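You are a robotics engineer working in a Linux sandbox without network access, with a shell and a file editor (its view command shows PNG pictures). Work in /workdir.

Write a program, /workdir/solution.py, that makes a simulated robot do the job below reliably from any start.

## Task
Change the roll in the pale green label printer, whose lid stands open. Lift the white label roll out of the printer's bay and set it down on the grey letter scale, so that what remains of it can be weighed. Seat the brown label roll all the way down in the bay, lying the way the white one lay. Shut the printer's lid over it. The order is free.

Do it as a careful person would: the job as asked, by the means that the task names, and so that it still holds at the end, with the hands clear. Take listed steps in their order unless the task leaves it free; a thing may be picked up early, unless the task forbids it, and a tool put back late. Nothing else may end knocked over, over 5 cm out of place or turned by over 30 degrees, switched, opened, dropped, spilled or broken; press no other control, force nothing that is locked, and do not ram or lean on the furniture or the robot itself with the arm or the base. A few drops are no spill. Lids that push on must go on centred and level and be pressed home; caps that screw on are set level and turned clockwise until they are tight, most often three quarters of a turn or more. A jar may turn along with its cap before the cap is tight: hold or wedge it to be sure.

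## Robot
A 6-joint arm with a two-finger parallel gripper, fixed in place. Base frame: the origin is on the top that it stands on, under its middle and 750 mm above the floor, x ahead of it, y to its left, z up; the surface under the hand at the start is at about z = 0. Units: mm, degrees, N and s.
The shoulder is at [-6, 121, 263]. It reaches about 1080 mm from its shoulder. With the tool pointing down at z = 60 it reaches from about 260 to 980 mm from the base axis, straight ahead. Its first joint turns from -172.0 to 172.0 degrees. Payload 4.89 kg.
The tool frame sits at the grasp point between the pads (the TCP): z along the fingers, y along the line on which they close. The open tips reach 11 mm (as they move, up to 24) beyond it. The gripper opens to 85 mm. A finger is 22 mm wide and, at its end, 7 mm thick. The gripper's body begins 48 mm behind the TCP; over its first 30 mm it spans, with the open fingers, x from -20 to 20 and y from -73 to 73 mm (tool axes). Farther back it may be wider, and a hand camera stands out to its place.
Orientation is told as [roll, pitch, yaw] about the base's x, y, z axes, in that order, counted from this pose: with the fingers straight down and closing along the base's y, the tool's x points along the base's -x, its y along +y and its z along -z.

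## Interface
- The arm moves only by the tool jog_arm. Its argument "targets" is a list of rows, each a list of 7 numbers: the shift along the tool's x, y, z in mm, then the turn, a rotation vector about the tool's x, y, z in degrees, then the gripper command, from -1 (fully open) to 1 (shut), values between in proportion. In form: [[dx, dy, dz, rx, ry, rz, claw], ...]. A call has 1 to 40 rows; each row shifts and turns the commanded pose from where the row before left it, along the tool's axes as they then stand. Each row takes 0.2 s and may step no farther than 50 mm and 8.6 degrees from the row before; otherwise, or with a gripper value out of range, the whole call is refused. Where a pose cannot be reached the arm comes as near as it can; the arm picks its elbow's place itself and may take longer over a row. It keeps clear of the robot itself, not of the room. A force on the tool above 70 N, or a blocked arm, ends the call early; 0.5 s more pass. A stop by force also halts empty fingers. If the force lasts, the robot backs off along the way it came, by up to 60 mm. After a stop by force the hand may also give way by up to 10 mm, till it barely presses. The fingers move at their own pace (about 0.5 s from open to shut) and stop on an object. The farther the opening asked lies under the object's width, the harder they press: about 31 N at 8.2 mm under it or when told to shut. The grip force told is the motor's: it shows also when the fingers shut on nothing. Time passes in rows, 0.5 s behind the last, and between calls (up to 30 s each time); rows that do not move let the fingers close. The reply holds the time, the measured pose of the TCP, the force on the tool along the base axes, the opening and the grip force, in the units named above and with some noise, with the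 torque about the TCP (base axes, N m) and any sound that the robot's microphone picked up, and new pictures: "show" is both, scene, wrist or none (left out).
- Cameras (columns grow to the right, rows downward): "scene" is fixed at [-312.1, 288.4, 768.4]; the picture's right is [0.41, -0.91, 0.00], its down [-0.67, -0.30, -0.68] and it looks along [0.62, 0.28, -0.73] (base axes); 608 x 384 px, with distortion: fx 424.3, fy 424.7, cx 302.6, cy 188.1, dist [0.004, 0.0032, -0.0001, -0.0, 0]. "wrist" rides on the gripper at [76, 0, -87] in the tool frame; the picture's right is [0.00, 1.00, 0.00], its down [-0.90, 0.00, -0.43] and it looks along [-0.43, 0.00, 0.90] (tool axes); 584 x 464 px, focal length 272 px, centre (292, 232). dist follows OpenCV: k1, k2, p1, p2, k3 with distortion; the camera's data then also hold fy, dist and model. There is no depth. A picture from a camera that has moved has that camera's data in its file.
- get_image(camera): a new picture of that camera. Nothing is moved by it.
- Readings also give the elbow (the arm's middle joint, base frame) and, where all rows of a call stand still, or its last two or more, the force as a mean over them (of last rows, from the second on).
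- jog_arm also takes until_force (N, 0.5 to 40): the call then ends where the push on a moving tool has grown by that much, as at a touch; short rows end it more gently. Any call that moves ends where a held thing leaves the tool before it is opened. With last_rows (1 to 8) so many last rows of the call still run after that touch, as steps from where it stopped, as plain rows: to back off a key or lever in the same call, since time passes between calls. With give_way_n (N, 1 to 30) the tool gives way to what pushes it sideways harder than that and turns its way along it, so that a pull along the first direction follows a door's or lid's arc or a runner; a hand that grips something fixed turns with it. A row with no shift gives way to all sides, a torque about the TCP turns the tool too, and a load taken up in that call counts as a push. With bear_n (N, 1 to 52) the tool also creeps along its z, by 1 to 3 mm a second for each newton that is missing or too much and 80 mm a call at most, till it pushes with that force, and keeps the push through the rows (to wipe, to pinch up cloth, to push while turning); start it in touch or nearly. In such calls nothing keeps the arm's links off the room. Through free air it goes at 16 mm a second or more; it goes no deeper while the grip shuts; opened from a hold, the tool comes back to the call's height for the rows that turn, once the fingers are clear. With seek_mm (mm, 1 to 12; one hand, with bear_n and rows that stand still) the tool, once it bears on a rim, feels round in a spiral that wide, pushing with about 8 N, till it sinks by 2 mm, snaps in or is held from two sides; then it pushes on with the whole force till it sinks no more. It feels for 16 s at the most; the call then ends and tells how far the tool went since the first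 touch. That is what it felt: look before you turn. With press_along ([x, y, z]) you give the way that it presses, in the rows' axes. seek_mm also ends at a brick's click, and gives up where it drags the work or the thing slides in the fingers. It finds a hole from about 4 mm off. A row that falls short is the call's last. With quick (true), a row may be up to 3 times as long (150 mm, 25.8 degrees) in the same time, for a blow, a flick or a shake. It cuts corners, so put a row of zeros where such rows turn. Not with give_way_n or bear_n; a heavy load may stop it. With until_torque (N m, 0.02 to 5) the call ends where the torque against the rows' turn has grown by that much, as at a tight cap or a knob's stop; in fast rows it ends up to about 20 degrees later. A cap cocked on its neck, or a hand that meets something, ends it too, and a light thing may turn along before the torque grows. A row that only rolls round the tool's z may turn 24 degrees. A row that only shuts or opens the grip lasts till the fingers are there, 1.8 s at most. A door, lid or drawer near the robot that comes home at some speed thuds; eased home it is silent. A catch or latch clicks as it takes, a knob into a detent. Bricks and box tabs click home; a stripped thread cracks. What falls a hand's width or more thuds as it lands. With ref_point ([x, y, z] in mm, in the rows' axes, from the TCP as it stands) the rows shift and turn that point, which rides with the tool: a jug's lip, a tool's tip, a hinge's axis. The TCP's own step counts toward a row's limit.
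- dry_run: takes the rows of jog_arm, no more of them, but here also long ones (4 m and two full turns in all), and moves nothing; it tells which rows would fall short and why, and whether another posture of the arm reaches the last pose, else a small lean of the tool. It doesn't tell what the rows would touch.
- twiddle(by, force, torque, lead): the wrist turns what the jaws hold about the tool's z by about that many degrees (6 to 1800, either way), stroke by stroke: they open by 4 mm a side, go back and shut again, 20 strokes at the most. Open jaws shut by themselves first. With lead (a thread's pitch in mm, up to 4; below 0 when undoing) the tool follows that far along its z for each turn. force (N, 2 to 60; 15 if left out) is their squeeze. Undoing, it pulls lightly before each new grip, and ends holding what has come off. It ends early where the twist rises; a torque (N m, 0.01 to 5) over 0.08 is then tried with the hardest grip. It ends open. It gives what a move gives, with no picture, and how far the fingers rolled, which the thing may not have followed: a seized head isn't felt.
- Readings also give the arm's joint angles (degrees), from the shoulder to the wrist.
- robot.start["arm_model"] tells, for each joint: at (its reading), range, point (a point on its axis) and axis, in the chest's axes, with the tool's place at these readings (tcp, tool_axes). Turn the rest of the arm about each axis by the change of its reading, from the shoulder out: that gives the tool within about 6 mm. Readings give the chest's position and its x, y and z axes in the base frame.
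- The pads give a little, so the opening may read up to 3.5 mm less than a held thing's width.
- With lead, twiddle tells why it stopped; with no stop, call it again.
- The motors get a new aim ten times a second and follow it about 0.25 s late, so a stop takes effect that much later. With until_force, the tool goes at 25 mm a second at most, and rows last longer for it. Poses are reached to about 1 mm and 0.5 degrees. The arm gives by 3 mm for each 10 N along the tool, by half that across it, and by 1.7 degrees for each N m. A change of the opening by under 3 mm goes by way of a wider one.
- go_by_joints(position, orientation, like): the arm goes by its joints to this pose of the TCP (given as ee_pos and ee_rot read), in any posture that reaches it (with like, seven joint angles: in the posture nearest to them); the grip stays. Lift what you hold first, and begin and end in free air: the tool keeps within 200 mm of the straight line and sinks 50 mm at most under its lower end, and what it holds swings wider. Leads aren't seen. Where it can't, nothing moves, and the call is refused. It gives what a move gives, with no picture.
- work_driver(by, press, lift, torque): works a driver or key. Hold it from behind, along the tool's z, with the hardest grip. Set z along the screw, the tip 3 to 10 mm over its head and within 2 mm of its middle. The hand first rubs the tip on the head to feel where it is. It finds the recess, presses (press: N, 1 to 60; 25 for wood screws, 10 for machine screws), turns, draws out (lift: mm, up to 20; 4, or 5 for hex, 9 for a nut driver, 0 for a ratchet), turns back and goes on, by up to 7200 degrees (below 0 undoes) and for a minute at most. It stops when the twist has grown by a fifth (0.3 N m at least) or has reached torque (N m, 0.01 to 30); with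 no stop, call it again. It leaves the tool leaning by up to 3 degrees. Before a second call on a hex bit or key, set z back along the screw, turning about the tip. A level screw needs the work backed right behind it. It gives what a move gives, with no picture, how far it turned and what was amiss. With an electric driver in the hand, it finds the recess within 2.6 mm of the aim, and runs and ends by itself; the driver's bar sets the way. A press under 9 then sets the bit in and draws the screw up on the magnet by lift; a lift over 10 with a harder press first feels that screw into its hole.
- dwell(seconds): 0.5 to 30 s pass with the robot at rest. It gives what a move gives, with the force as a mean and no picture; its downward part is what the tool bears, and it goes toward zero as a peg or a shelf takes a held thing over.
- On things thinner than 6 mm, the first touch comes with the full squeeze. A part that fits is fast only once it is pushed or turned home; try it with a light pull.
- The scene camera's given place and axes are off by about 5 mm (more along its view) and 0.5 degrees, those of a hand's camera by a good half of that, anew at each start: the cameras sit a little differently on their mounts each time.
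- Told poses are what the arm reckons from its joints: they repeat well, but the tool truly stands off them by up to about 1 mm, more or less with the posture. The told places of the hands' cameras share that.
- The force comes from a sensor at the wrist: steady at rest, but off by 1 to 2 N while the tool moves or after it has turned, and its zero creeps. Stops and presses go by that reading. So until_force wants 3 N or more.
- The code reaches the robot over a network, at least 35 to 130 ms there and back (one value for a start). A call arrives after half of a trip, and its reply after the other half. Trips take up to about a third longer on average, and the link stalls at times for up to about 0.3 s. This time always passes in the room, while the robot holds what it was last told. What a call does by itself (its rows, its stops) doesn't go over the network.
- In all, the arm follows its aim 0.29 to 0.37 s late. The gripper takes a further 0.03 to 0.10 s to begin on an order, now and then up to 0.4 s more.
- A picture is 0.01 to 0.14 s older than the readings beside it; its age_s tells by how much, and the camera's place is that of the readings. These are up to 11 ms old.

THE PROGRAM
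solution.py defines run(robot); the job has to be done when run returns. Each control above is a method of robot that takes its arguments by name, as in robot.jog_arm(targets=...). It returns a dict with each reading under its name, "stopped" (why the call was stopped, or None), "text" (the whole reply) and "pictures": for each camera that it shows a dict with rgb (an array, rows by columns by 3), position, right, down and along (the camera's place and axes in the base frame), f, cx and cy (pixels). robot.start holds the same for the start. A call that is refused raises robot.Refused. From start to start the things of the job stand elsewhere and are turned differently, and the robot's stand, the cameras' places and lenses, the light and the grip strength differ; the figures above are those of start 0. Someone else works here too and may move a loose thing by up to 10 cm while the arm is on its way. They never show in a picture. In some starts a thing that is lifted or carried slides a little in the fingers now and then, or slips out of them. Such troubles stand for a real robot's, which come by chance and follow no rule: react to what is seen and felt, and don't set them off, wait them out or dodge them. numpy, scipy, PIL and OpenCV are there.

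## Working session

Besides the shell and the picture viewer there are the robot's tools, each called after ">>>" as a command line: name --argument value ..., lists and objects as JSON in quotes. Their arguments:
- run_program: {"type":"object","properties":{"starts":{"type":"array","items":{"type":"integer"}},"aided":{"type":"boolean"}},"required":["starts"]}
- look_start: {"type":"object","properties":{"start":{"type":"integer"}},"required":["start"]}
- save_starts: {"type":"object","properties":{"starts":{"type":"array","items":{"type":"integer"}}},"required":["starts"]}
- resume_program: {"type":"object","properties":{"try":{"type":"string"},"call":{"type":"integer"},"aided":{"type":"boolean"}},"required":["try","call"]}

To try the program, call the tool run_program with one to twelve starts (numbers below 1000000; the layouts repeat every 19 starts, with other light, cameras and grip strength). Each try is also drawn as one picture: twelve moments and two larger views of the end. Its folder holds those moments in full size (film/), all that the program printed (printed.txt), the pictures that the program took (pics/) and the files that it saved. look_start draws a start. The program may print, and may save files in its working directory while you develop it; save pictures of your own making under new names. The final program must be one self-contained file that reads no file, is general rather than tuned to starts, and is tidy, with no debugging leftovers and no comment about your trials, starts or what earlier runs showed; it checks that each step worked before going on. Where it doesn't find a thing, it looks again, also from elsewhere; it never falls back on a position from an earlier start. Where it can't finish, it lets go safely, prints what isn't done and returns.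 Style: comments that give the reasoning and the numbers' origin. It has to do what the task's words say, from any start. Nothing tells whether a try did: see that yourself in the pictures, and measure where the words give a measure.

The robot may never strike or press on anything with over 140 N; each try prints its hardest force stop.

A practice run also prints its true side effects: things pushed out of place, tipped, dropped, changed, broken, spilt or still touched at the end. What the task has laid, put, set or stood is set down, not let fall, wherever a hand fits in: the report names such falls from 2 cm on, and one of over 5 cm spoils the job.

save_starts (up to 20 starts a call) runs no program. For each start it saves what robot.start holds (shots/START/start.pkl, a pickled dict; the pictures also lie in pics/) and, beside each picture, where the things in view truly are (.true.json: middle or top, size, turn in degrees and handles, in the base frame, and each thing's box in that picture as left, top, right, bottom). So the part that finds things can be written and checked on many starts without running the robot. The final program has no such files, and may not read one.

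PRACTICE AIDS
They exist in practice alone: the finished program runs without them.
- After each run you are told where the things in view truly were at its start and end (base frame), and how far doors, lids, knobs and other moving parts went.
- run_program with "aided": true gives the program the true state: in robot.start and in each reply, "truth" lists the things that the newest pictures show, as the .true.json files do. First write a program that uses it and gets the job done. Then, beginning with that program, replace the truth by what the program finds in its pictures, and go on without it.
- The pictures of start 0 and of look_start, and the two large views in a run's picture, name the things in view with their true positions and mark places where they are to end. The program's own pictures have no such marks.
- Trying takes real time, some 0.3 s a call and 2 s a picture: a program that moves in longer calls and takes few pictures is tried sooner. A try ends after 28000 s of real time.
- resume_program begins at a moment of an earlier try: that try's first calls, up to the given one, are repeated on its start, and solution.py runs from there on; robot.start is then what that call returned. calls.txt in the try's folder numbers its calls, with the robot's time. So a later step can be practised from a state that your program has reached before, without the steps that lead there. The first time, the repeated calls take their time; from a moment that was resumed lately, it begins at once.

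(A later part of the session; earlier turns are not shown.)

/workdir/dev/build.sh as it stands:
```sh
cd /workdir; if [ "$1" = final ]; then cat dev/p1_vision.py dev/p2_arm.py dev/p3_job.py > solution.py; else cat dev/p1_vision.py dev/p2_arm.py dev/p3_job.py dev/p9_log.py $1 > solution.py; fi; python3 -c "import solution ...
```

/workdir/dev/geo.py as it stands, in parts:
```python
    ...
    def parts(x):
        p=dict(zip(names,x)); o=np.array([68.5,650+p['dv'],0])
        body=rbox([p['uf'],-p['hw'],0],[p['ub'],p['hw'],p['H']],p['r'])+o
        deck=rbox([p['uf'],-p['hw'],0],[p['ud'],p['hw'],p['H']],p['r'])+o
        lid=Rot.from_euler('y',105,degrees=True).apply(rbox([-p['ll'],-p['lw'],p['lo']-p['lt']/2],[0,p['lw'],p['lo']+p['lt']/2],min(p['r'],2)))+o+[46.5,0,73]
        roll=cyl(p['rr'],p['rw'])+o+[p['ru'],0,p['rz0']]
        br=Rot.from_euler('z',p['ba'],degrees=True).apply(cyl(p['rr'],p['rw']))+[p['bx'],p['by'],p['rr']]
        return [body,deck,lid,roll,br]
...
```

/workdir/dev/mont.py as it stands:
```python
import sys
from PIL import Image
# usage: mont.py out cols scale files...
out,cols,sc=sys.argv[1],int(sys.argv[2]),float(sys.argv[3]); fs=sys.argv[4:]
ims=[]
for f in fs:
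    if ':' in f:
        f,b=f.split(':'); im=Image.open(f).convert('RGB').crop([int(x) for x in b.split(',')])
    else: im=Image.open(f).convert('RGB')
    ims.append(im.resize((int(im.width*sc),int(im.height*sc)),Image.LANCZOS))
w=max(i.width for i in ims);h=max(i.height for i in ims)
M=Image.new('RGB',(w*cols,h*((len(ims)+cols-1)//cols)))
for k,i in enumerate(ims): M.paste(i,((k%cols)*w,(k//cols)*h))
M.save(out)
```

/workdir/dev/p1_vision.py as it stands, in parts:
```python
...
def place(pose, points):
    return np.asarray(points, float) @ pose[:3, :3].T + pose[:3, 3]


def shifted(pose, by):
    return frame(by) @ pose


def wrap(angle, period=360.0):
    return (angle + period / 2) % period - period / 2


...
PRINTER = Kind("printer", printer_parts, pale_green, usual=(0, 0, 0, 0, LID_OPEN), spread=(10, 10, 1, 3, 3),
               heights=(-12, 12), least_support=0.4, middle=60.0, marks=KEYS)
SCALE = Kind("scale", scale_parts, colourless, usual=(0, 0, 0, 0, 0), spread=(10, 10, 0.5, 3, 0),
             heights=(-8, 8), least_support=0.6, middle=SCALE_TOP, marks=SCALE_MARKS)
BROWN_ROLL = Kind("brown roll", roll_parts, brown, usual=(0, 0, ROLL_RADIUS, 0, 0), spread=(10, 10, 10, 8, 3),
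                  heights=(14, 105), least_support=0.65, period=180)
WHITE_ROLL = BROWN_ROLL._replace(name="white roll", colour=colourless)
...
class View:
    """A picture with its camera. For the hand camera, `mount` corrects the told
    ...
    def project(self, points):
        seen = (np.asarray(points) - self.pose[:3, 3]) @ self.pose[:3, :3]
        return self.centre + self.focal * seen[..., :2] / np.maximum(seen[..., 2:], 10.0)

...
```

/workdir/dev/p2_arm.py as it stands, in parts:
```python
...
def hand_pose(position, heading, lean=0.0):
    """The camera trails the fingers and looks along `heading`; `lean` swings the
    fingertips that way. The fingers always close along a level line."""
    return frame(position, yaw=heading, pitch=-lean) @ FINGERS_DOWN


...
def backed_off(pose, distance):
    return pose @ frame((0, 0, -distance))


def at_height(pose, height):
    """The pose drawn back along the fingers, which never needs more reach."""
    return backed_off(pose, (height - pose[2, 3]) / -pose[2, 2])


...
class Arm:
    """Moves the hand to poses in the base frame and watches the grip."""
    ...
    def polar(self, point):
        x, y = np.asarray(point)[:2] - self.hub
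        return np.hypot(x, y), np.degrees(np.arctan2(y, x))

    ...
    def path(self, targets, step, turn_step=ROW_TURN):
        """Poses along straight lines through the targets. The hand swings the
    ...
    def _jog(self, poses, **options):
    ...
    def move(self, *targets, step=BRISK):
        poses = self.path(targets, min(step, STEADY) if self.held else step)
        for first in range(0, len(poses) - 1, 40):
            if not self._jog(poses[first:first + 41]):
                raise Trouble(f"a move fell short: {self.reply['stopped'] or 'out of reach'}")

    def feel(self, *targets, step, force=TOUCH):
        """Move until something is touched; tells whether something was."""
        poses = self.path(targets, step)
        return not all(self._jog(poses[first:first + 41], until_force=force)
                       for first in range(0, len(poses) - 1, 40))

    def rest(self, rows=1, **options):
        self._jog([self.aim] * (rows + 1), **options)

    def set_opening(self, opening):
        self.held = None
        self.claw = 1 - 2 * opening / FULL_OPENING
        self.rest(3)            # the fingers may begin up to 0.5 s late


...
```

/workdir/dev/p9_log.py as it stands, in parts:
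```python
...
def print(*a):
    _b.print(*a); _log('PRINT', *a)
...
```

>>> resume_program --try "009_start0" --call 55 --aided true

```text
start 0: the program ran to its end; ended at 128 s after 17 calls; force stops 0; side effects: label roll was dropped, not set down; white label roll was let fall 7 cm into its place; picture: runs/014_start0/film.png
truly, at the start (base frame, mm): white label roll middle [69.0, 650.0, 34.0], turned -90.0 degrees; letter scale pan top [383.0, 880.0, 18.0], turned -90.0 degrees; kraft label roll middle [12.0, 422.0, 24.0], turned -108.0 degrees; roll bay top [69.0, 650.0, 8.0], turned -90.0 degrees; label printer lid middle [127.0, 650.0, 117.0], turned to 105.0 degrees (shut 0.0, open 105.0); acrylic organiser middle [555.0, 446.0, 75.0], turned -90.0 degrees; highlighter cap middle [409.0, 293.0, 6.0], turned -90.0 degrees; empty wrapper middle [462.0, 422.0, 1.0], its own corners [[436.0, 467.0, 0.0], [459.0, 370.0, 1.0], [488.0, 377.0, 1.0], [465.0, 474.0, 1.0]], 100% lying open; highlighter cap middle [393.0, 294.0, 6.0], turned -90.0 degrees; metal feather bookmark middle [346.0, 276.0, 16.0], turned -90.0 degrees; lined lace paper middle [521.0, 296.0, 1.0], its own corners [[440.0, 340.0, 1.0], [431.0, 273.0, 1.0], [603.0, 251.0, 1.0], [611.0, 319.0, 1.0]], 100% lying open; star stencil middle [659.0, 236.0, 91.0], turned -90.0 degrees; pencil case flap middle [607.0, 277.0, 38.0], turned to -0.0 degrees (shut 0.0, open 110.0); striped lace paper middle [522.0, 290.0, 0.0], its own corners [[427.0, 355.0, 0.0], [436.0, 212.0, 0.0], [618.0, 224.0, 0.0], [609.0, 367.0, 0.0]], 100% lying open; stylus pen middle [425.0, 244.0, 6.0], turned -90.0 degrees; highlighter middle [409.0, 239.0, 6.0], turned -90.0 degrees
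truly, at the end (base frame, mm): white label roll middle [370.0, 871.0, 42.0], turned -17.0 degrees; letter scale pan top [383.0, 880.0, 18.0], turned -90.0 degrees; kraft label roll middle [12.0, 422.0, 24.0], turned -108.0 degrees; roll bay top [69.0, 650.0, 8.0], turned -90.0 degrees; label printer lid middle [127.0, 650.0, 117.0], turned to 105.0 degrees (shut 0.0, open 105.0); letter scale middle [365.0, 880.0, 9.0], turned -90.0 degrees; letter scale tare button middle [279.0, 825.0, 19.0], slid to -0.0 (shut 0.0, open 2.0); ink pad middle [400.0, 732.0, 8.0], turned -90.0 degrees; rubber stamp middle [200.0, 840.0, 39.0], turned -90.0 degrees; stapler arm middle [205.0, 989.0, 41.0], turned to -0.0 degrees (shut 0.0, open 9.0); stapler middle [205.0, 990.0, 16.0], turned -84.0 degrees; ink pad middle [400.0, 616.0, 8.0], turned -90.0 degrees; label printer plug middle [240.0, 620.0, 22.0], turned -90.0 degrees; label printer cord middle [173.0, 648.0, 34.0]; glue stick middle [535.0, 620.0, 49.0], turned -90.0 degrees; trinket dish middle [670.0, 785.0, 162.0], turned -90.0 degrees
truly, parts that move: label printer lid turns from 0 (shut) to 105 (open) degrees: 105 at the start, 105 to 105 on the way, 105 at the end; pencil case flap turns from 0 (shut) to 110 (open) degrees: -0 at the start, -0 to -0 on the way, -0 at the end; letter scale tare button slides from 0 (shut) to 2 (open) mm: -0 at the start, -0 to -0 on the way, -0 at the end; stapler arm turns from 0 (shut) to 9 (open) degrees: -0 at the start, -0 to -0 on the way, -0 at the end; dial turns from 0 (shut) to 355 (open) degrees: 0 at the start, 0 to 0 on the way, 0 at the end; tapes drawer slides from 0 (shut) to 110 (open) mm: 0 at the start, 0 to 0 on the way, 0 at the end; clips drawer slides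 from 0 (shut) to 110 (open) mm: 0 at the start, 0 to 0 on the way, 0 at the end; erasers drawer slides from 0 (shut) to 110 (open) mm: 0 at the start, 0 to 0 on the way, 0 at the end
{'name': 'white label roll', 'centre': [369.0, 870.0, 42.0], 'size': [76.0, 47.0, 47.0], 'yaw': -16.0, 'tilt': 2, 'foot_top_z': [18.0, 66.0]}
{'name': 'white label roll', 'centre': [370.0, 870.0, 83.0], 'size': [76.0, 47.0, 47.0], 'yaw': -16.0, 'tilt': 1, 'foot_top_z': [59.0, 107.0]}
[-0.1, -0.9, -0.2] [0.3, 0.1, -0.1]
{'name': 'white label roll', 'centre': [370.0, 871.0, 42.0], 'size': [76.0, 47.0, 47.0], 'yaw': -17.0, 'tilt': 0, 'foot_top_z': [18.0, 65.0]}
```

```bash
cd /workdir && cat > dev/x1.py <<'EOF'

def run(robot):
    arm = Arm.__new__(Arm); arm.robot = robot; arm.reply = robot.start; arm.hub = np.array([60., 0]); arm.aim = arm.pose
    arm.claw = 1; arm.held = None
    def rep(tag):
        r = arm.reply
        t = [x for x in r.get('truth', []) if x['name'] == 'white label roll']
        rel = np.round(place(np.linalg.inv(arm.pose), t[0]['centre']), 1) if t else None
        _b.print(tag, r['time_s'], r['ee_pos'], r['width'], r['finger_force'], rel, t[0].get('tilt') if t else '', r['stopped'])
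    for i in range(5):
        arm._jog(arm.path([shifted(arm.aim, (0, 0, 15))], 8), show='wrist'); rep('up')
    arm.move(shifted(arm.aim, (0, 120, 50))); robot.dwell(seconds=15)
EOF
bash dev/build.sh dev/x1.py
```

```text
(no output)
```

>>> resume_program --try "009_start7" --call 30 --aided true

```text
start 7: the program ran to its end; ended at 70 s after 7 calls; force stops 0; side effects: label roll was dropped, not set down; white label roll was let fall 5 cm into its place; picture: runs/015_start7/film.png
truly, at the start (base frame, mm): white label roll middle [69.0, 750.0, 34.0], turned -90.0 degrees; letter scale pan top [383.0, 980.0, 18.0], turned -90.0 degrees; kraft label roll middle [59.0, 439.0, 24.0], turned -30.0 degrees; label printer lid middle [127.0, 750.0, 117.0], turned to 105.0 degrees (shut 0.0, open 105.0); tape dispenser middle [310.0, 615.0, 36.0], turned -4.0 degrees; metal feather bookmark middle [346.0, 376.0, 16.0], turned -90.0 degrees; bird bookmark middle [252.0, 384.0, 15.0], turned -90.0 degrees; label printer plug middle [240.0, 720.0, 22.0], turned -90.0 degrees; highlighter cap middle [393.0, 394.0, 6.0], turned -90.0 degrees; empty wrapper middle [462.0, 522.0, 1.0], its own corners [[436.0, 567.0, 0.0], [459.0, 470.0, 1.0], [488.0, 477.0, 1.0], [465.0, 574.0, 1.0]], 100% lying open; highlighter cap middle [409.0, 393.0, 6.0], turned -90.0 degrees; acrylic organiser middle [555.0, 546.0, 75.0], turned -90.0 degrees; wrapped notebook middle [274.0, 349.0, 8.0], turned -90.0 degrees; ink pad middle [400.0, 716.0, 8.0], turned -90.0 degrees; heart corner bookmark middle [331.0, 315.0, 16.0], turned -90.0 degrees; zebra bookmark middle [233.0, 328.0, 15.0], turned -90.0 degrees
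truly, at the end (base frame, mm): white label roll middle [70.0, 750.0, 34.0], turned -90.0 degrees; letter scale pan top [383.0, 980.0, 18.0], turned -90.0 degrees; kraft label roll middle [59.0, 439.0, 24.0], turned -30.0 degrees; roll bay top [69.0, 750.0, 8.0], turned -90.0 degrees; label printer lid middle [127.0, 750.0, 117.0], turned to 105.0 degrees (shut 0.0, open 105.0); printer power key middle [-12.0, 775.0, 70.0], slid to -0.0 (shut 0.0, open 2.0); print key middle [-12.0, 725.0, 70.0], slid to -0.0 (shut 0.0, open 2.0); label printer middle [16.0, 750.0, 35.0], turned -90.0 degrees; rubber stamp middle [200.0, 940.0, 39.0], turned -90.0 degrees; label printer cord middle [173.0, 748.0, 34.0]; letter scale tare button middle [279.0, 925.0, 19.0], slid to -0.0 (shut 0.0, open 2.0); stapler arm middle [205.0, 1089.0, 41.0], turned to -0.0 degrees (shut 0.0, open 9.0); stapler middle [205.0, 1090.0, 16.0], turned -84.0 degrees; letter scale middle [365.0, 980.0, 9.0], turned -90.0 degrees; ink pad middle [400.0, 832.0, 8.0], turned -90.0 degrees; tape dispenser middle [310.0, 615.0, 36.0], turned -4.0 degrees
truly, parts that move: label printer lid turns from 0 (shut) to 105 (open) degrees: 105 at the start, 105 to 105 on the way, 105 at the end; print key slides from 0 (shut) to 2 (open) mm: -0 at the start, -0 to -0 on the way, -0 at the end; printer power key slides from 0 (shut) to 2 (open) mm: -0 at the start, -0 to -0 on the way, -0 at the end; letter scale tare button slides from 0 (shut) to 2 (open) mm: -0 at the start, -0 to -0 on the way, -0 at the end; stapler arm turns from 0 (shut) to 9 (open) degrees: -0 at the start, -0 to -0 on the way, -0 at the end
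up 47.7 [67.6, 749.8, 98.9] 52.1 29.2 [-0.4 -1.  30.9] 1 None
up 48.9 [67.7, 749.8, 113.8] 52.1 28.9 [-0.3  0.  30.8] 1 None
up 50.0 [67.5, 749.9, 129.3] 52.1 0.8 [-2.5 -0.4 95.3] 3 None
up 51.2 [67.5, 750.1, 137.9] 0.0 22.9 [ -2.5  -0.6 103.9] 0 stopped in row 2: the held thing left the tool; the commanded pose is now the measured one
up 52.4 [67.8, 749.9, 152.7] 0.0 22.5 [ -2.2  -0.5 118.7] 0 None
```

```bash
cd /workdir && cat > dev/x1.py <<'EOF'

def run(robot):
    arm = Arm.__new__(Arm); arm.robot = robot; arm.reply = robot.start; arm.hub = np.array([60., 0]); arm.aim = arm.pose
    arm.claw = 1; arm.held = None
    arm.move(shifted(arm.aim, (10, 50, -65)), step=10); print(arm.feel(shifted(arm.aim, (0, 0, -30)), step=1.2), arm.opening)
    arm.set_opening(70); arm.move(backed_off(arm.aim, 100), step=10); robot.dwell(seconds=15)
EOF
bash dev/build.sh dev/x1.py
```

```text
(no output)
```

>>> resume_program --try "009_start7" --call 77

```text
start 7: the program crashed; ended at 115 s after 1 calls; force stops 0; side effects: label roll was dropped, not set down; white label roll was let fall 24 cm into its place; picture: runs/016_start7/film.png
truly, at the start (base frame, mm): white label roll middle [69.0, 750.0, 34.0], turned -90.0 degrees; letter scale pan top [383.0, 980.0, 18.0], turned -90.0 degrees; kraft label roll middle [59.0, 439.0, 24.0], turned -30.0 degrees; label printer lid middle [127.0, 750.0, 117.0], turned to 105.0 degrees (shut 0.0, open 105.0); tape dispenser middle [310.0, 615.0, 36.0], turned -4.0 degrees; metal feather bookmark middle [346.0, 376.0, 16.0], turned -90.0 degrees; bird bookmark middle [252.0, 384.0, 15.0], turned -90.0 degrees; label printer plug middle [240.0, 720.0, 22.0], turned -90.0 degrees; highlighter cap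 middle [393.0, 394.0, 6.0], turned -90.0 degrees; empty wrapper middle [462.0, 522.0, 1.0], its own corners [[436.0, 567.0, 0.0], [459.0, 470.0, 1.0], [488.0, 477.0, 1.0], [465.0, 574.0, 1.0]], 100% lying open; highlighter cap middle [409.0, 393.0, 6.0], turned -90.0 degrees; acrylic organiser middle [555.0, 546.0, 75.0], turned -90.0 degrees; wrapped notebook middle [274.0, 349.0, 8.0], turned -90.0 degrees; ink pad middle [400.0, 716.0, 8.0], turned -90.0 degrees; heart corner bookmark middle [331.0, 315.0, 16.0], turned -90.0 degrees; zebra bookmark middle [233.0, 328.0, 15.0], turned -90.0 degrees
truly, at the end (base frame, mm): white label roll middle [445.0, 994.0, 53.0], turned 31.0 degrees; letter scale pan top [383.0, 980.0, 18.0], turned -90.0 degrees; kraft label roll middle [59.0, 439.0, 24.0], turned -30.0 degrees; roll bay top [69.0, 750.0, 8.0], turned -90.0 degrees; label printer lid middle [127.0, 750.0, 117.0], turned to 105.0 degrees (shut 0.0, open 105.0); dial middle [670.0, 990.0, 198.0], turned to 0.0 degrees (shut 0.0, open 355.0); timer middle [670.0, 990.0, 167.0], turned -90.0 degrees; trinket dish middle [670.0, 885.0, 162.0], turned -90.0 degrees; tapes drawer middle [659.0, 996.0, 100.0], slid to 0.0 (shut 0.0, open 110.0); letter scale middle [365.0, 980.0, 9.0], turned -90.0 degrees; clips drawer middle [659.0, 874.0, 100.0], slid to 0.0 (shut 0.0, open 110.0); letter scale tare button middle [279.0, 925.0, 19.0], slid to -0.0 (shut 0.0, open 2.0); desk chest middle [670.0, 935.0, 75.0], turned -90.0 degrees; ink pad middle [400.0, 832.0, 8.0], turned -90.0 degrees; erasers drawer middle [659.0, 996.0, 28.0], slid to 0.0 (shut 0.0, open 110.0); stapler arm middle [205.0, 1089.0, 41.0], turned to -0.0 degrees (shut 0.0, open 9.0)
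truly, parts that move: label printer lid turns from 0 (shut) to 105 (open) degrees: 105 at the start, 105 to 105 on the way, 105 at the end; print key slides from 0 (shut) to 2 (open) mm: -0 at the start, -0 to -0 on the way, -0 at the end; printer power key slides from 0 (shut) to 2 (open) mm: -0 at the start, -0 to -0 on the way, -0 at the end; letter scale tare button slides from 0 (shut) to 2 (open) mm: -0 at the start, -0 to -0 on the way, -0 at the end; stapler arm turns from 0 (shut) to 9 (open) degrees: -0 at the start, -0 to -0 on the way, -0 at the end; clips drawer slides from 0 (shut) to 110 (open) mm: 0 at the start, 0 to 0 on the way, 0 at the end; dial turns from 0 (shut) to 355 (open) degrees: 0 at the start, 0 to 0 on the way, 0 at the end; tapes drawer slides from 0 (shut) to 110 (open) mm: 0 at the start, 0 to 0 on the way, 0 at the end
Traceback (most recent call last):
  File "solution.py", line 1047, in run
    arm.move(shifted(arm.aim, (10, 50, -65)), step=10); print(arm.feel(shifted(arm.aim, (0, 0, -30)), step=1.2), arm.opening)
    ~~~~~~~~^^^^^^^^^^^^^^^^^^^^^^^^^^^^^^^^^^^^^^^^^^
  File "solution.py", line 555, in move
    raise Trouble(f"a move fell short: {self.reply['stopped'] or 'out of reach'}")
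<run_path>.Trouble: a move fell short: out of reach
```

```bash
cd /workdir && ls runs/016_start7 runs/016_start7/film; cat runs/016_start7/calls.txt | tail -3; f=(runs/016_start7/film/*); python3 dev/mont.py /tmp/m.png 3 1.4 $(for x in "${f[@]}"; do echo $x:100,20,420,330; done | tail -6)
```

```text
runs/016_start7:
calls.txt
film
film.png
pics
printed.txt
solution.py

runs/016_start7/film:
00_45s.png
01_53s.png
02_59s.png
03_64s.png
04_72s.png
05_81s.png
06_87s.png
07_92s.png
08_97s.png
09_104s.png
10_112s.png
11_115s.png
76 112.3 s jog_arm
77 113.2 s jog_arm
78 114.9 s jog_arm
```

View /tmp/m.png

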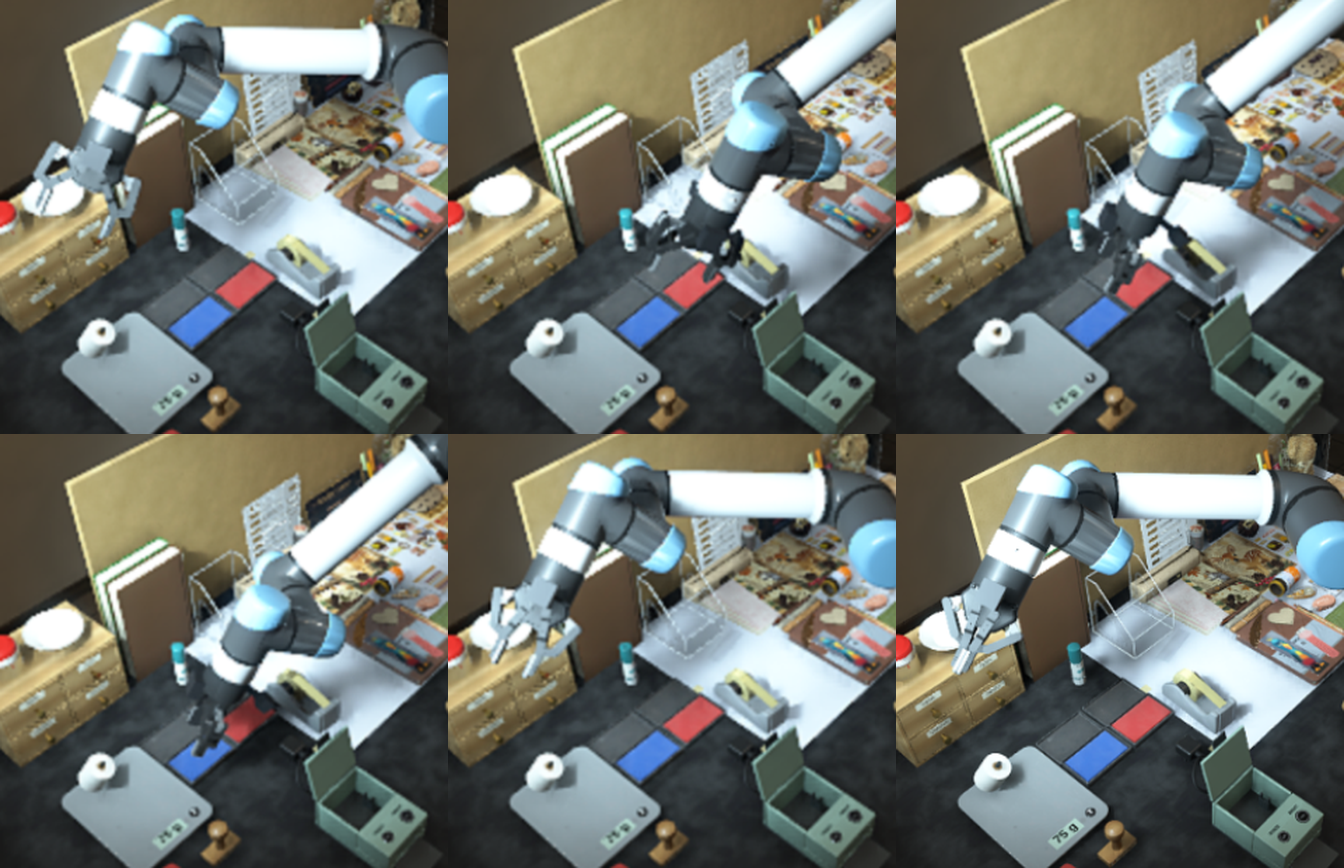

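```bash
cd /workdir && cat > dev/x1.py <<'EOF'

def run(robot):
    arm = Arm.__new__(Arm); arm.robot = robot; arm.reply = robot.start; arm.hub = np.array([60., 0]); arm.aim = arm.pose
    arm.claw = -1; arm.held = None
    def T(show=None):
        if show: arm.rest(show=show)
        t = [x for x in arm.reply.get('truth', []) if x['name'] == 'white label roll']
        return t[0] if t else None
    t = T('wrist'); _b.print(t)
    p = np.array(t['centre']); b = arm.polar(p)[1]
    h = b + wrap(t['yaw'] + 90 - b, 180)
    g = backed_off(hand_pose(p, h, 15), 29.5)
    arm.move(at_height(g, 150)); arm.set_opening(68); arm.move(at_height(g, 100)); arm.feel(g, step=3)
    arm.set_opening(0); arm.move(shifted(g, (0, 0, 12)), shifted(g, (0, -110, 12)), step=8); _b.print(T("wrist")); arm.move(shifted(g, (0, 0, 12)), step=8)
    arm.feel(shifted(g, (0, 0, -8)), step=1.2); _b.print(arm.opening); arm.set_opening(68); arm.move(shifted(g, (0, 0, 12)), step=6)
    arm.move(at_height(g, 200)); robot.dwell(seconds=10); _b.print(T('wrist'))
EOF
bash dev/build.sh dev/x1.py
```

```text
(no output)
```

>>> resume_program --try "009_start0" --call 55 --aided true

```text
start 0: the program crashed; ended at 105 s after 7 calls; force stops 0; side effects: label roll is still touched; picture: runs/017_start0/film.png
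truly, at the start (base frame, mm): white label roll middle [69.0, 650.0, 34.0], turned -90.0 degrees; letter scale pan top [383.0, 880.0, 18.0], turned -90.0 degrees; kraft label roll middle [12.0, 422.0, 24.0], turned -108.0 degrees; roll bay top [69.0, 650.0, 8.0], turned -90.0 degrees; label printer lid middle [127.0, 650.0, 117.0], turned to 105.0 degrees (shut 0.0, open 105.0); acrylic organiser middle [555.0, 446.0, 75.0], turned -90.0 degrees; highlighter cap middle [409.0, 293.0, 6.0], turned -90.0 degrees; empty wrapper middle [462.0, 422.0, 1.0], its own corners [[436.0, 467.0, 0.0], [459.0, 370.0, 1.0], [488.0, 377.0, 1.0], [465.0, 474.0, 1.0]], 100% lying open; highlighter cap middle [393.0, 294.0, 6.0], turned -90.0 degrees; metal feather bookmark middle [346.0, 276.0, 16.0], turned -90.0 degrees; lined lace paper middle [521.0, 296.0, 1.0], its own corners [[440.0, 340.0, 1.0], [431.0, 273.0, 1.0], [603.0, 251.0, 1.0], [611.0, 319.0, 1.0]], 100% lying open; star stencil middle [659.0, 236.0, 91.0], turned -90.0 degrees; pencil case flap middle [607.0, 277.0, 38.0], turned to -0.0 degrees (shut 0.0, open 110.0); striped lace paper middle [522.0, 290.0, 0.0], its own corners [[427.0, 355.0, 0.0], [436.0, 212.0, 0.0], [618.0, 224.0, 0.0], [609.0, 367.0, 0.0]], 100% lying open; stylus pen middle [425.0, 244.0, 6.0], turned -90.0 degrees; highlighter middle [409.0, 239.0, 6.0], turned -90.0 degrees
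truly, at the end (base frame, mm): white label roll middle [358.0, 768.0, 38.0], turned -14.0 degrees; letter scale pan top [383.0, 880.0, 18.0], turned -90.0 degrees; kraft label roll middle [12.0, 422.0, 24.0], turned -108.0 degrees; roll bay top [69.0, 650.0, 8.0], turned -90.0 degrees; label printer lid middle [127.0, 650.0, 117.0], turned to 105.0 degrees (shut 0.0, open 105.0); ink pad middle [400.0, 732.0, 8.0], turned -90.0 degrees; letter scale tare button middle [279.0, 825.0, 19.0], slid to -0.0 (shut 0.0, open 2.0); letter scale middle [365.0, 880.0, 9.0], turned -90.0 degrees; ink pad middle [400.0, 616.0, 8.0], turned -90.0 degrees; label printer plug middle [240.0, 620.0, 22.0], turned -90.0 degrees; rubber stamp middle [200.0, 840.0, 39.0], turned -90.0 degrees; glue stick middle [535.0, 620.0, 49.0], turned -90.0 degrees; label printer cord middle [173.0, 648.0, 34.0]; tape dispenser middle [310.0, 515.0, 36.0], turned -4.0 degrees; stapler middle [205.0, 990.0, 16.0], turned -84.0 degrees; stapler arm middle [205.0, 989.0, 41.0], turned to -0.0 degrees (shut 0.0, open 9.0)
truly, parts that move: label printer lid turns from 0 (shut) to 105 (open) degrees: 105 at the start, 105 to 105 on the way, 105 at the end; pencil case flap turns from 0 (shut) to 110 (open) degrees: -0 at the start, -0 to -0 on the way, -0 at the end; letter scale tare button slides from 0 (shut) to 2 (open) mm: -0 at the start, -0 to -0 on the way, -0 at the end; stapler arm turns from 0 (shut) to 9 (open) degrees: -0 at the start, -0 to -0 on the way, -0 at the end; dial turns from 0 (shut) to 355 (open) degrees: 0 at the start, 0 to 0 on the way, 0 at the end; tapes drawer slides from 0 (shut) to 110 (open) mm: 0 at the start, 0 to 0 on the way, 0 at the end; clips drawer slides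 from 0 (shut) to 110 (open) mm: 0 at the start, 0 to 0 on the way, 0 at the end; erasers drawer slides from 0 (shut) to 110 (open) mm: 0 at the start, 0 to 0 on the way, 0 at the end
{'name': 'white label roll', 'centre': [369.0, 870.0, 42.0], 'size': [76.0, 47.0, 47.0], 'yaw': -16.0, 'tilt': 2, 'foot_top_z': [18.0, 66.0]}
Traceback (most recent call last):
  File "solution.py", line 1056, in run
    arm.set_opening(0); arm.move(shifted(g, (0, 0, 12)), shifted(g, (0, -110, 12)), step=8); _b.print(T("wrist")); arm.move(shifted(g, (0, 0, 12)), step=8)
                        ~~~~~~~~^^^^^^^^^^^^^^^^^^^^^^^^^^^^^^^^^^^^^^^^^^^^^^^^^^^^^^^^^^^
  File "solution.py", line 555, in move
    raise Trouble(f"a move fell short: {self.reply['stopped'] or 'out of reach'}")
<run_path>.Trouble: a move fell short: stopped in row 16: the held thing left the tool; the commanded pose is now the measured one
```

```bash
cd /workdir && cat dev/show.py; grep "FIT" runs/009_start0/log.txt | cut -c1-190 | sed -n '1,4p;10,26p'; grep "FIT" runs/009_start0/log.txt | cut -c1-190 | grep shut_lid | head -4;  grep "FIT" runs/009_start0/log.txt | cut -c1-190 | tail -12; grep "feel<shut_lid" runs/009_start0/log.txt | head -3 | cut -c1-200
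```

```text
import sys,pickle; sys.path.insert(0,'/workdir/dev')
from p1_vision import *
from PIL import Image
def draw(im,v,k,st,col,txt='',s=1):
    for p in k.parts(st):
        h=cv2.convexHull(((v.project(p)+.5)*s*16-8).astype(np.int32)); cv2.polylines(im,[h],True,col,1,cv2.LINE_AA,4)
    cv2.putText(im,txt,tuple(int(x) for x in h[0,0]//16),0,.35,col)
if __name__=='__main__':
    ims=[]
    for s in sys.argv[1:]:
        v=View(pickle.load(open(f'/workdir/shots/{s}/start.pkl','rb'))['pictures']['scene']); im=v.rgb.astype(np.uint8)
        for k,c,n in((PRINTER,(0,255,0),1),(BROWN_ROLL,(0,255,255),4)):
            for sc,st in sightings(v,k)[:n]: draw(im,v,k,st,c,'%.2f'%sc)
        ims.append(im)
    Image.fromarray(np.vstack([np.hstack(ims[i:i+2]) for i in range(0,len(ims),2)])).save('/tmp/v.png')
  FIT measure<recognise<find [2] printer [68.4, 646.0, 1.3, -0.1, 105.8] sup [0.94 0.99 0.72]  [[115.0, 650.0, 73.0], 105.0]
  FIT measure<calibrate<attempt [3] printer [67.7, 645.6, 1.3, -0.2, 105.6] sup [0.98 1.   0.73]  [[115.0, 650.0, 73.0], 105.0]
  FIT measure<calibrate<attempt [4] printer [65.8, 645.1, 1.3, -0.2, 105.2] sup [0.65 0.58 0.38]  [[115.0, 650.0, 73.0], 105.0]
  FIT measure<recognise<find [5] printer [68.2, 646.2, 1.2, -0.2, 105.8] sup [0.98 1.   0.72]  [[115.0, 650.0, 73.0], 105.0]
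  FIT measure<calibrate<attempt [11] printer [64.3, 648.8, 2.8, -0.2, 105.1] sup [0.98 0.99 0.7 ]  [[115.0, 650.0, 73.0], 105.0]
  FIT measure<calibrate<attempt [12] printer [64.3, 648.7, 2.8, -0.2, 106.7] sup [0.98 0.99 0.66]  [[115.0, 650.0, 73.0], 105.0]
  FIT calibrate<attempt<run [9, 10, 11, 12] printer [67.7, 650.2, -1.1, 0.5, 105.2] sup [0.99 1.   0.68] [ 0.66  1.34  4.81 -0.67  0.29 -0.06] [[115.0, 650.0, 73.0], 105.0]
  FIT measure<recognise<find [15] scale [363.6, 879.6, -1.9, 0.5, 0.0] sup [1.]  [[383.0, 880.0, 18.0], -90.0]
  FIT measure<confirm<look_into_bay [16] printer [67.5, 650.4, -1.1, 0.5, 105.4] sup [0.99 0.99 0.76]  [[115.0, 650.0, 73.0], 105.0]
  FIT measure<confirm<look_into_bay [17] printer [67.5, 650.1, -0.9, 0.5, 106.9] sup [0.98 0.99 0.62]  [[115.0, 650.0, 73.0], 105.0]
  FIT measure<roll_in_bay<weigh_white_roll [17] white roll [67.1, 650.0, 34.1, 0.5, -0.4] sup [1.]  [[69.0, 650.0, 34.0], -90.0, 0]
  FIT measure<pick<weigh_white_roll [18] white roll [67.3, 650.3, 33.4, 0.4, 0.1] sup [1.]  [[69.0, 650.0, 34.0], -90.0, 0]
  FIT measure<recognise<find [19] scale [363.8, 879.5, -1.7, 0.5, 0.0] sup [1.]  
  FIT measure<recognise<find [21] scale [363.9, 879.5, -2.0, 0.5, 0.0] sup [1.]  
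  FIT measure<recognise<find [22] white roll [367.4, 869.1, 42.1, 74.4, 0.5] sup [0.95]  [[369.0, 870.0, 42.0], -16.0, 2]
  FIT measure<confirm<look_into_bay [23] printer [67.6, 650.3, -1.0, 0.5, 105.5] sup [0.96 0.99 0.78]  [[115.0, 650.0, 73.0], 105.0]
  FIT measure<confirm<look_into_bay [24] printer [67.8, 650.1, -1.0, 0.5, 106.8] sup [0.99 0.99 0.6 ]  [[115.0, 650.0, 73.0], 105.0]
  FIT measure<roll_in_bay<seat_brown_roll [24] white roll [69.9, 651.1, 33.2, 3.2, 5.5] sup [0.42]  [[369.0, 870.0, 42.0], -16.0, 2]
  FIT measure<roll_in_bay<seat_brown_roll [24] white roll [61.6, 647.8, 49.7, 2.0, 3.2] sup [0.42]  [[369.0, 870.0, 42.0], -16.0, 2]
  FIT measure<recognise<roll_in_bay [24] white roll [62.1, 650.4, 14.8, 0.6, 0.1] sup [0.4]  [[369.0, 870.0, 42.0], -16.0, 2]
  FIT measure<recognise<find [26] brown roll [11.4, 421.7, 24.5, 163.1, -0.1] sup [1.]  [[12.0, 422.0, 24.0], -108.0, 0]
  FIT measure<confirm<shut_lid [34] printer [67.7, 650.3, -1.3, 0.5, 105.3] sup [0.99 0.99 0.75]  [[115.0, 650.0, 73.0], 105.0]
  FIT measure<confirm<shut_lid [35] printer [67.3, 650.1, -1.5, 0.5, 0.2] sup [0.59 0.9  0.91]  [[115.0, 650.0, 73.0], -0.0]
  FIT measure<confirm<shut_lid [36] printer [67.4, 650.2, -1.4, 0.5, 0.2] sup [0.58 0.9  0.91]  [[115.0, 650.0, 73.0], -0.0]
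  FIT measure<confirm<shut_lid [37] printer [67.4, 650.4, -1.6, 0.5, 0.1] sup [0.6  0.91 0.91]  [[115.0, 650.0, 73.0], -0.0]
  FIT measure<pick<weigh_white_roll [61] white roll [-45.7, 661.0, -5.6, 1.4, 1.3] sup [0.64]  [[369.0, 870.0, 42.0], -16.0, 2]
  FIT measure<recognise<find [62] scale [364.0, 879.7, -1.7, 0.5, 0.0] sup [1.]  
  FIT measure<recognise<find [65] scale [364.0, 879.6, -1.9, 0.5, 0.0] sup [1.]  
  FIT measure<recognise<find [66] white roll [-59.1, 641.3, 19.9, 0.7, -1.5] sup [0.79]  [[369.0, 870.0, 42.0], -16.0, 2]
  FIT measure<pick<weigh_white_roll [67] white roll [-45.7, 640.2, -5.3, 0.5, 0.6] sup [0.7]  [[369.0, 870.0, 42.0], -16.0, 2]
  FIT measure<recognise<find [68] scale [363.7, 879.5, -1.7, 0.5, 0.0] sup [1.]  
  FIT measure<recognise<find [69] white roll [-59.2, 640.7, 18.9, 0.6, -0.2] sup [0.78]  [[369.0, 870.0, 42.0], -16.0, 2]
  FIT measure<pick<weigh_white_roll [70] white roll [-44.2, 639.5, -7.4, 0.3, -0.2] sup [0.7]  [[369.0, 870.0, 42.0], -16.0, 2]
  FIT measure<recognise<find [71] scale [363.6, 879.5, -2.0, 0.5, 0.0] sup [1.]  
  FIT measure<recognise<find [72] white roll [-59.6, 656.8, 19.1, 180.4, -5.1] sup [0.78]  [[369.0, 870.0, 42.0], -16.0, 2]
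  FIT measure<pick<weigh_white_roll [73] white roll [-44.7, 661.0, -6.8, 180.9, -0.9] sup [0.64]  [[369.0, 870.0, 42.0], -16.0, 2]
  FIT measure<recognise<find [74] scale [363.8, 879.5, -1.7, 0.5, 0.0] sup [1.]  
107 feel<shut_lid<attempt t 191.9 [56.2, 650.4, 102.6] [-0.1, -0.2, 0.4] F [0.2, 0.8, 0.5] w 59.1  
108 feel<shut_lid<attempt t 196.6 [56.2, 650.7, 95.1] [-0.1, -0.1, 0.4] F [-0.2, -1.0, 1.0] w 58.0  stopped in row 21: the force on the tool changed by as much as was ask
115 feel<shut_lid<attempt t 207.1 [56.1, 649.9, 101.8] [0.0, 0.2, 0.4] F [0.3, 0.4, -1.0] w 58.0  
```

```bash
cd /workdir && cat > dev/lv.py <<'EOF'
import sys,pickle,os; os.environ['OMP_NUM_THREADS']='1'; sys.path.insert(0,'/workdir/dev')
exec(''.join(open(f'/workdir/dev/{n}.py').read() for n in ('p1_vision','p2_arm')))
from PIL import Image
def load(run):
    V,F=pickle.load(open(f'/workdir/runs/{run}/views.pkl','rb'))[:2]
    def view(i):
        p,m,h,t,last=V[i]; p=dict(p); p['rgb']=cv2.imdecode(p['rgb'],-1); v=View(p,m,h); v.truth=t; v.last=last; v.id=i; return v
    view.ids=list(V)
    return view,F
def draw(im,v,k,st,col,txt='',s=1):
    for p in k.parts(st):
        h=cv2.convexHull(((v.project(p)+.5)*s*16-8).astype(np.int32)); cv2.polylines(im,[h],True,col,1,cv2.LINE_AA,4)
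    cv2.putText(im,txt,tuple(int(x) for x in h[0,0]//16),0,.4,col)
def tile(ims,cols,out='/tmp/v.png',scale=1):
    h=max(i.shape[0] for i in ims); w=max(i.shape[1] for i in ims); rows=-(-len(ims)//cols)
    o=np.zeros((rows*h,cols*w,3),np.uint8)
    for n,i in enumerate(ims): o[n//cols*h:n//cols*h+i.shape[0], n%cols*w:n%cols*w+i.shape[1]]=i
    Image.fromarray(cv2.resize(o,None,fx=scale,fy=scale,interpolation=cv2.INTER_AREA if scale<1 else cv2.INTER_CUBIC)).save(out)
KINDS={k.name:k for k in (PRINTER,SCALE,BROWN_ROLL,WHITE_ROLL)}
if __name__=='__main__':
    ims=[]
    for a in sys.argv[3:]:
        run,ids=a.split(':'); view,F=load(run)
        for i in map(int,ids.split(',')):
            v=view(i); im=v.rgb.astype(np.uint8)
            for name in KINDS:
                fs=[f for f in F if i in f[1] and f[2]==name]
                if fs: f=max(fs,key=lambda f:f[5].min()); draw(im,v,KINDS[name],f[4],(255,0,0),'%.2f'%f[5].min())
            cv2.putText(im,str(i),(5,15),0,.5,(255,255,0)); ims.append(im)
    tile(ims,int(sys.argv[1]),scale=float(sys.argv[2]))
EOF
python3 dev/lv.py 3 0.85 009_start0:4,20,24,63,66 009_start7:19
```

```text
(no output)
```

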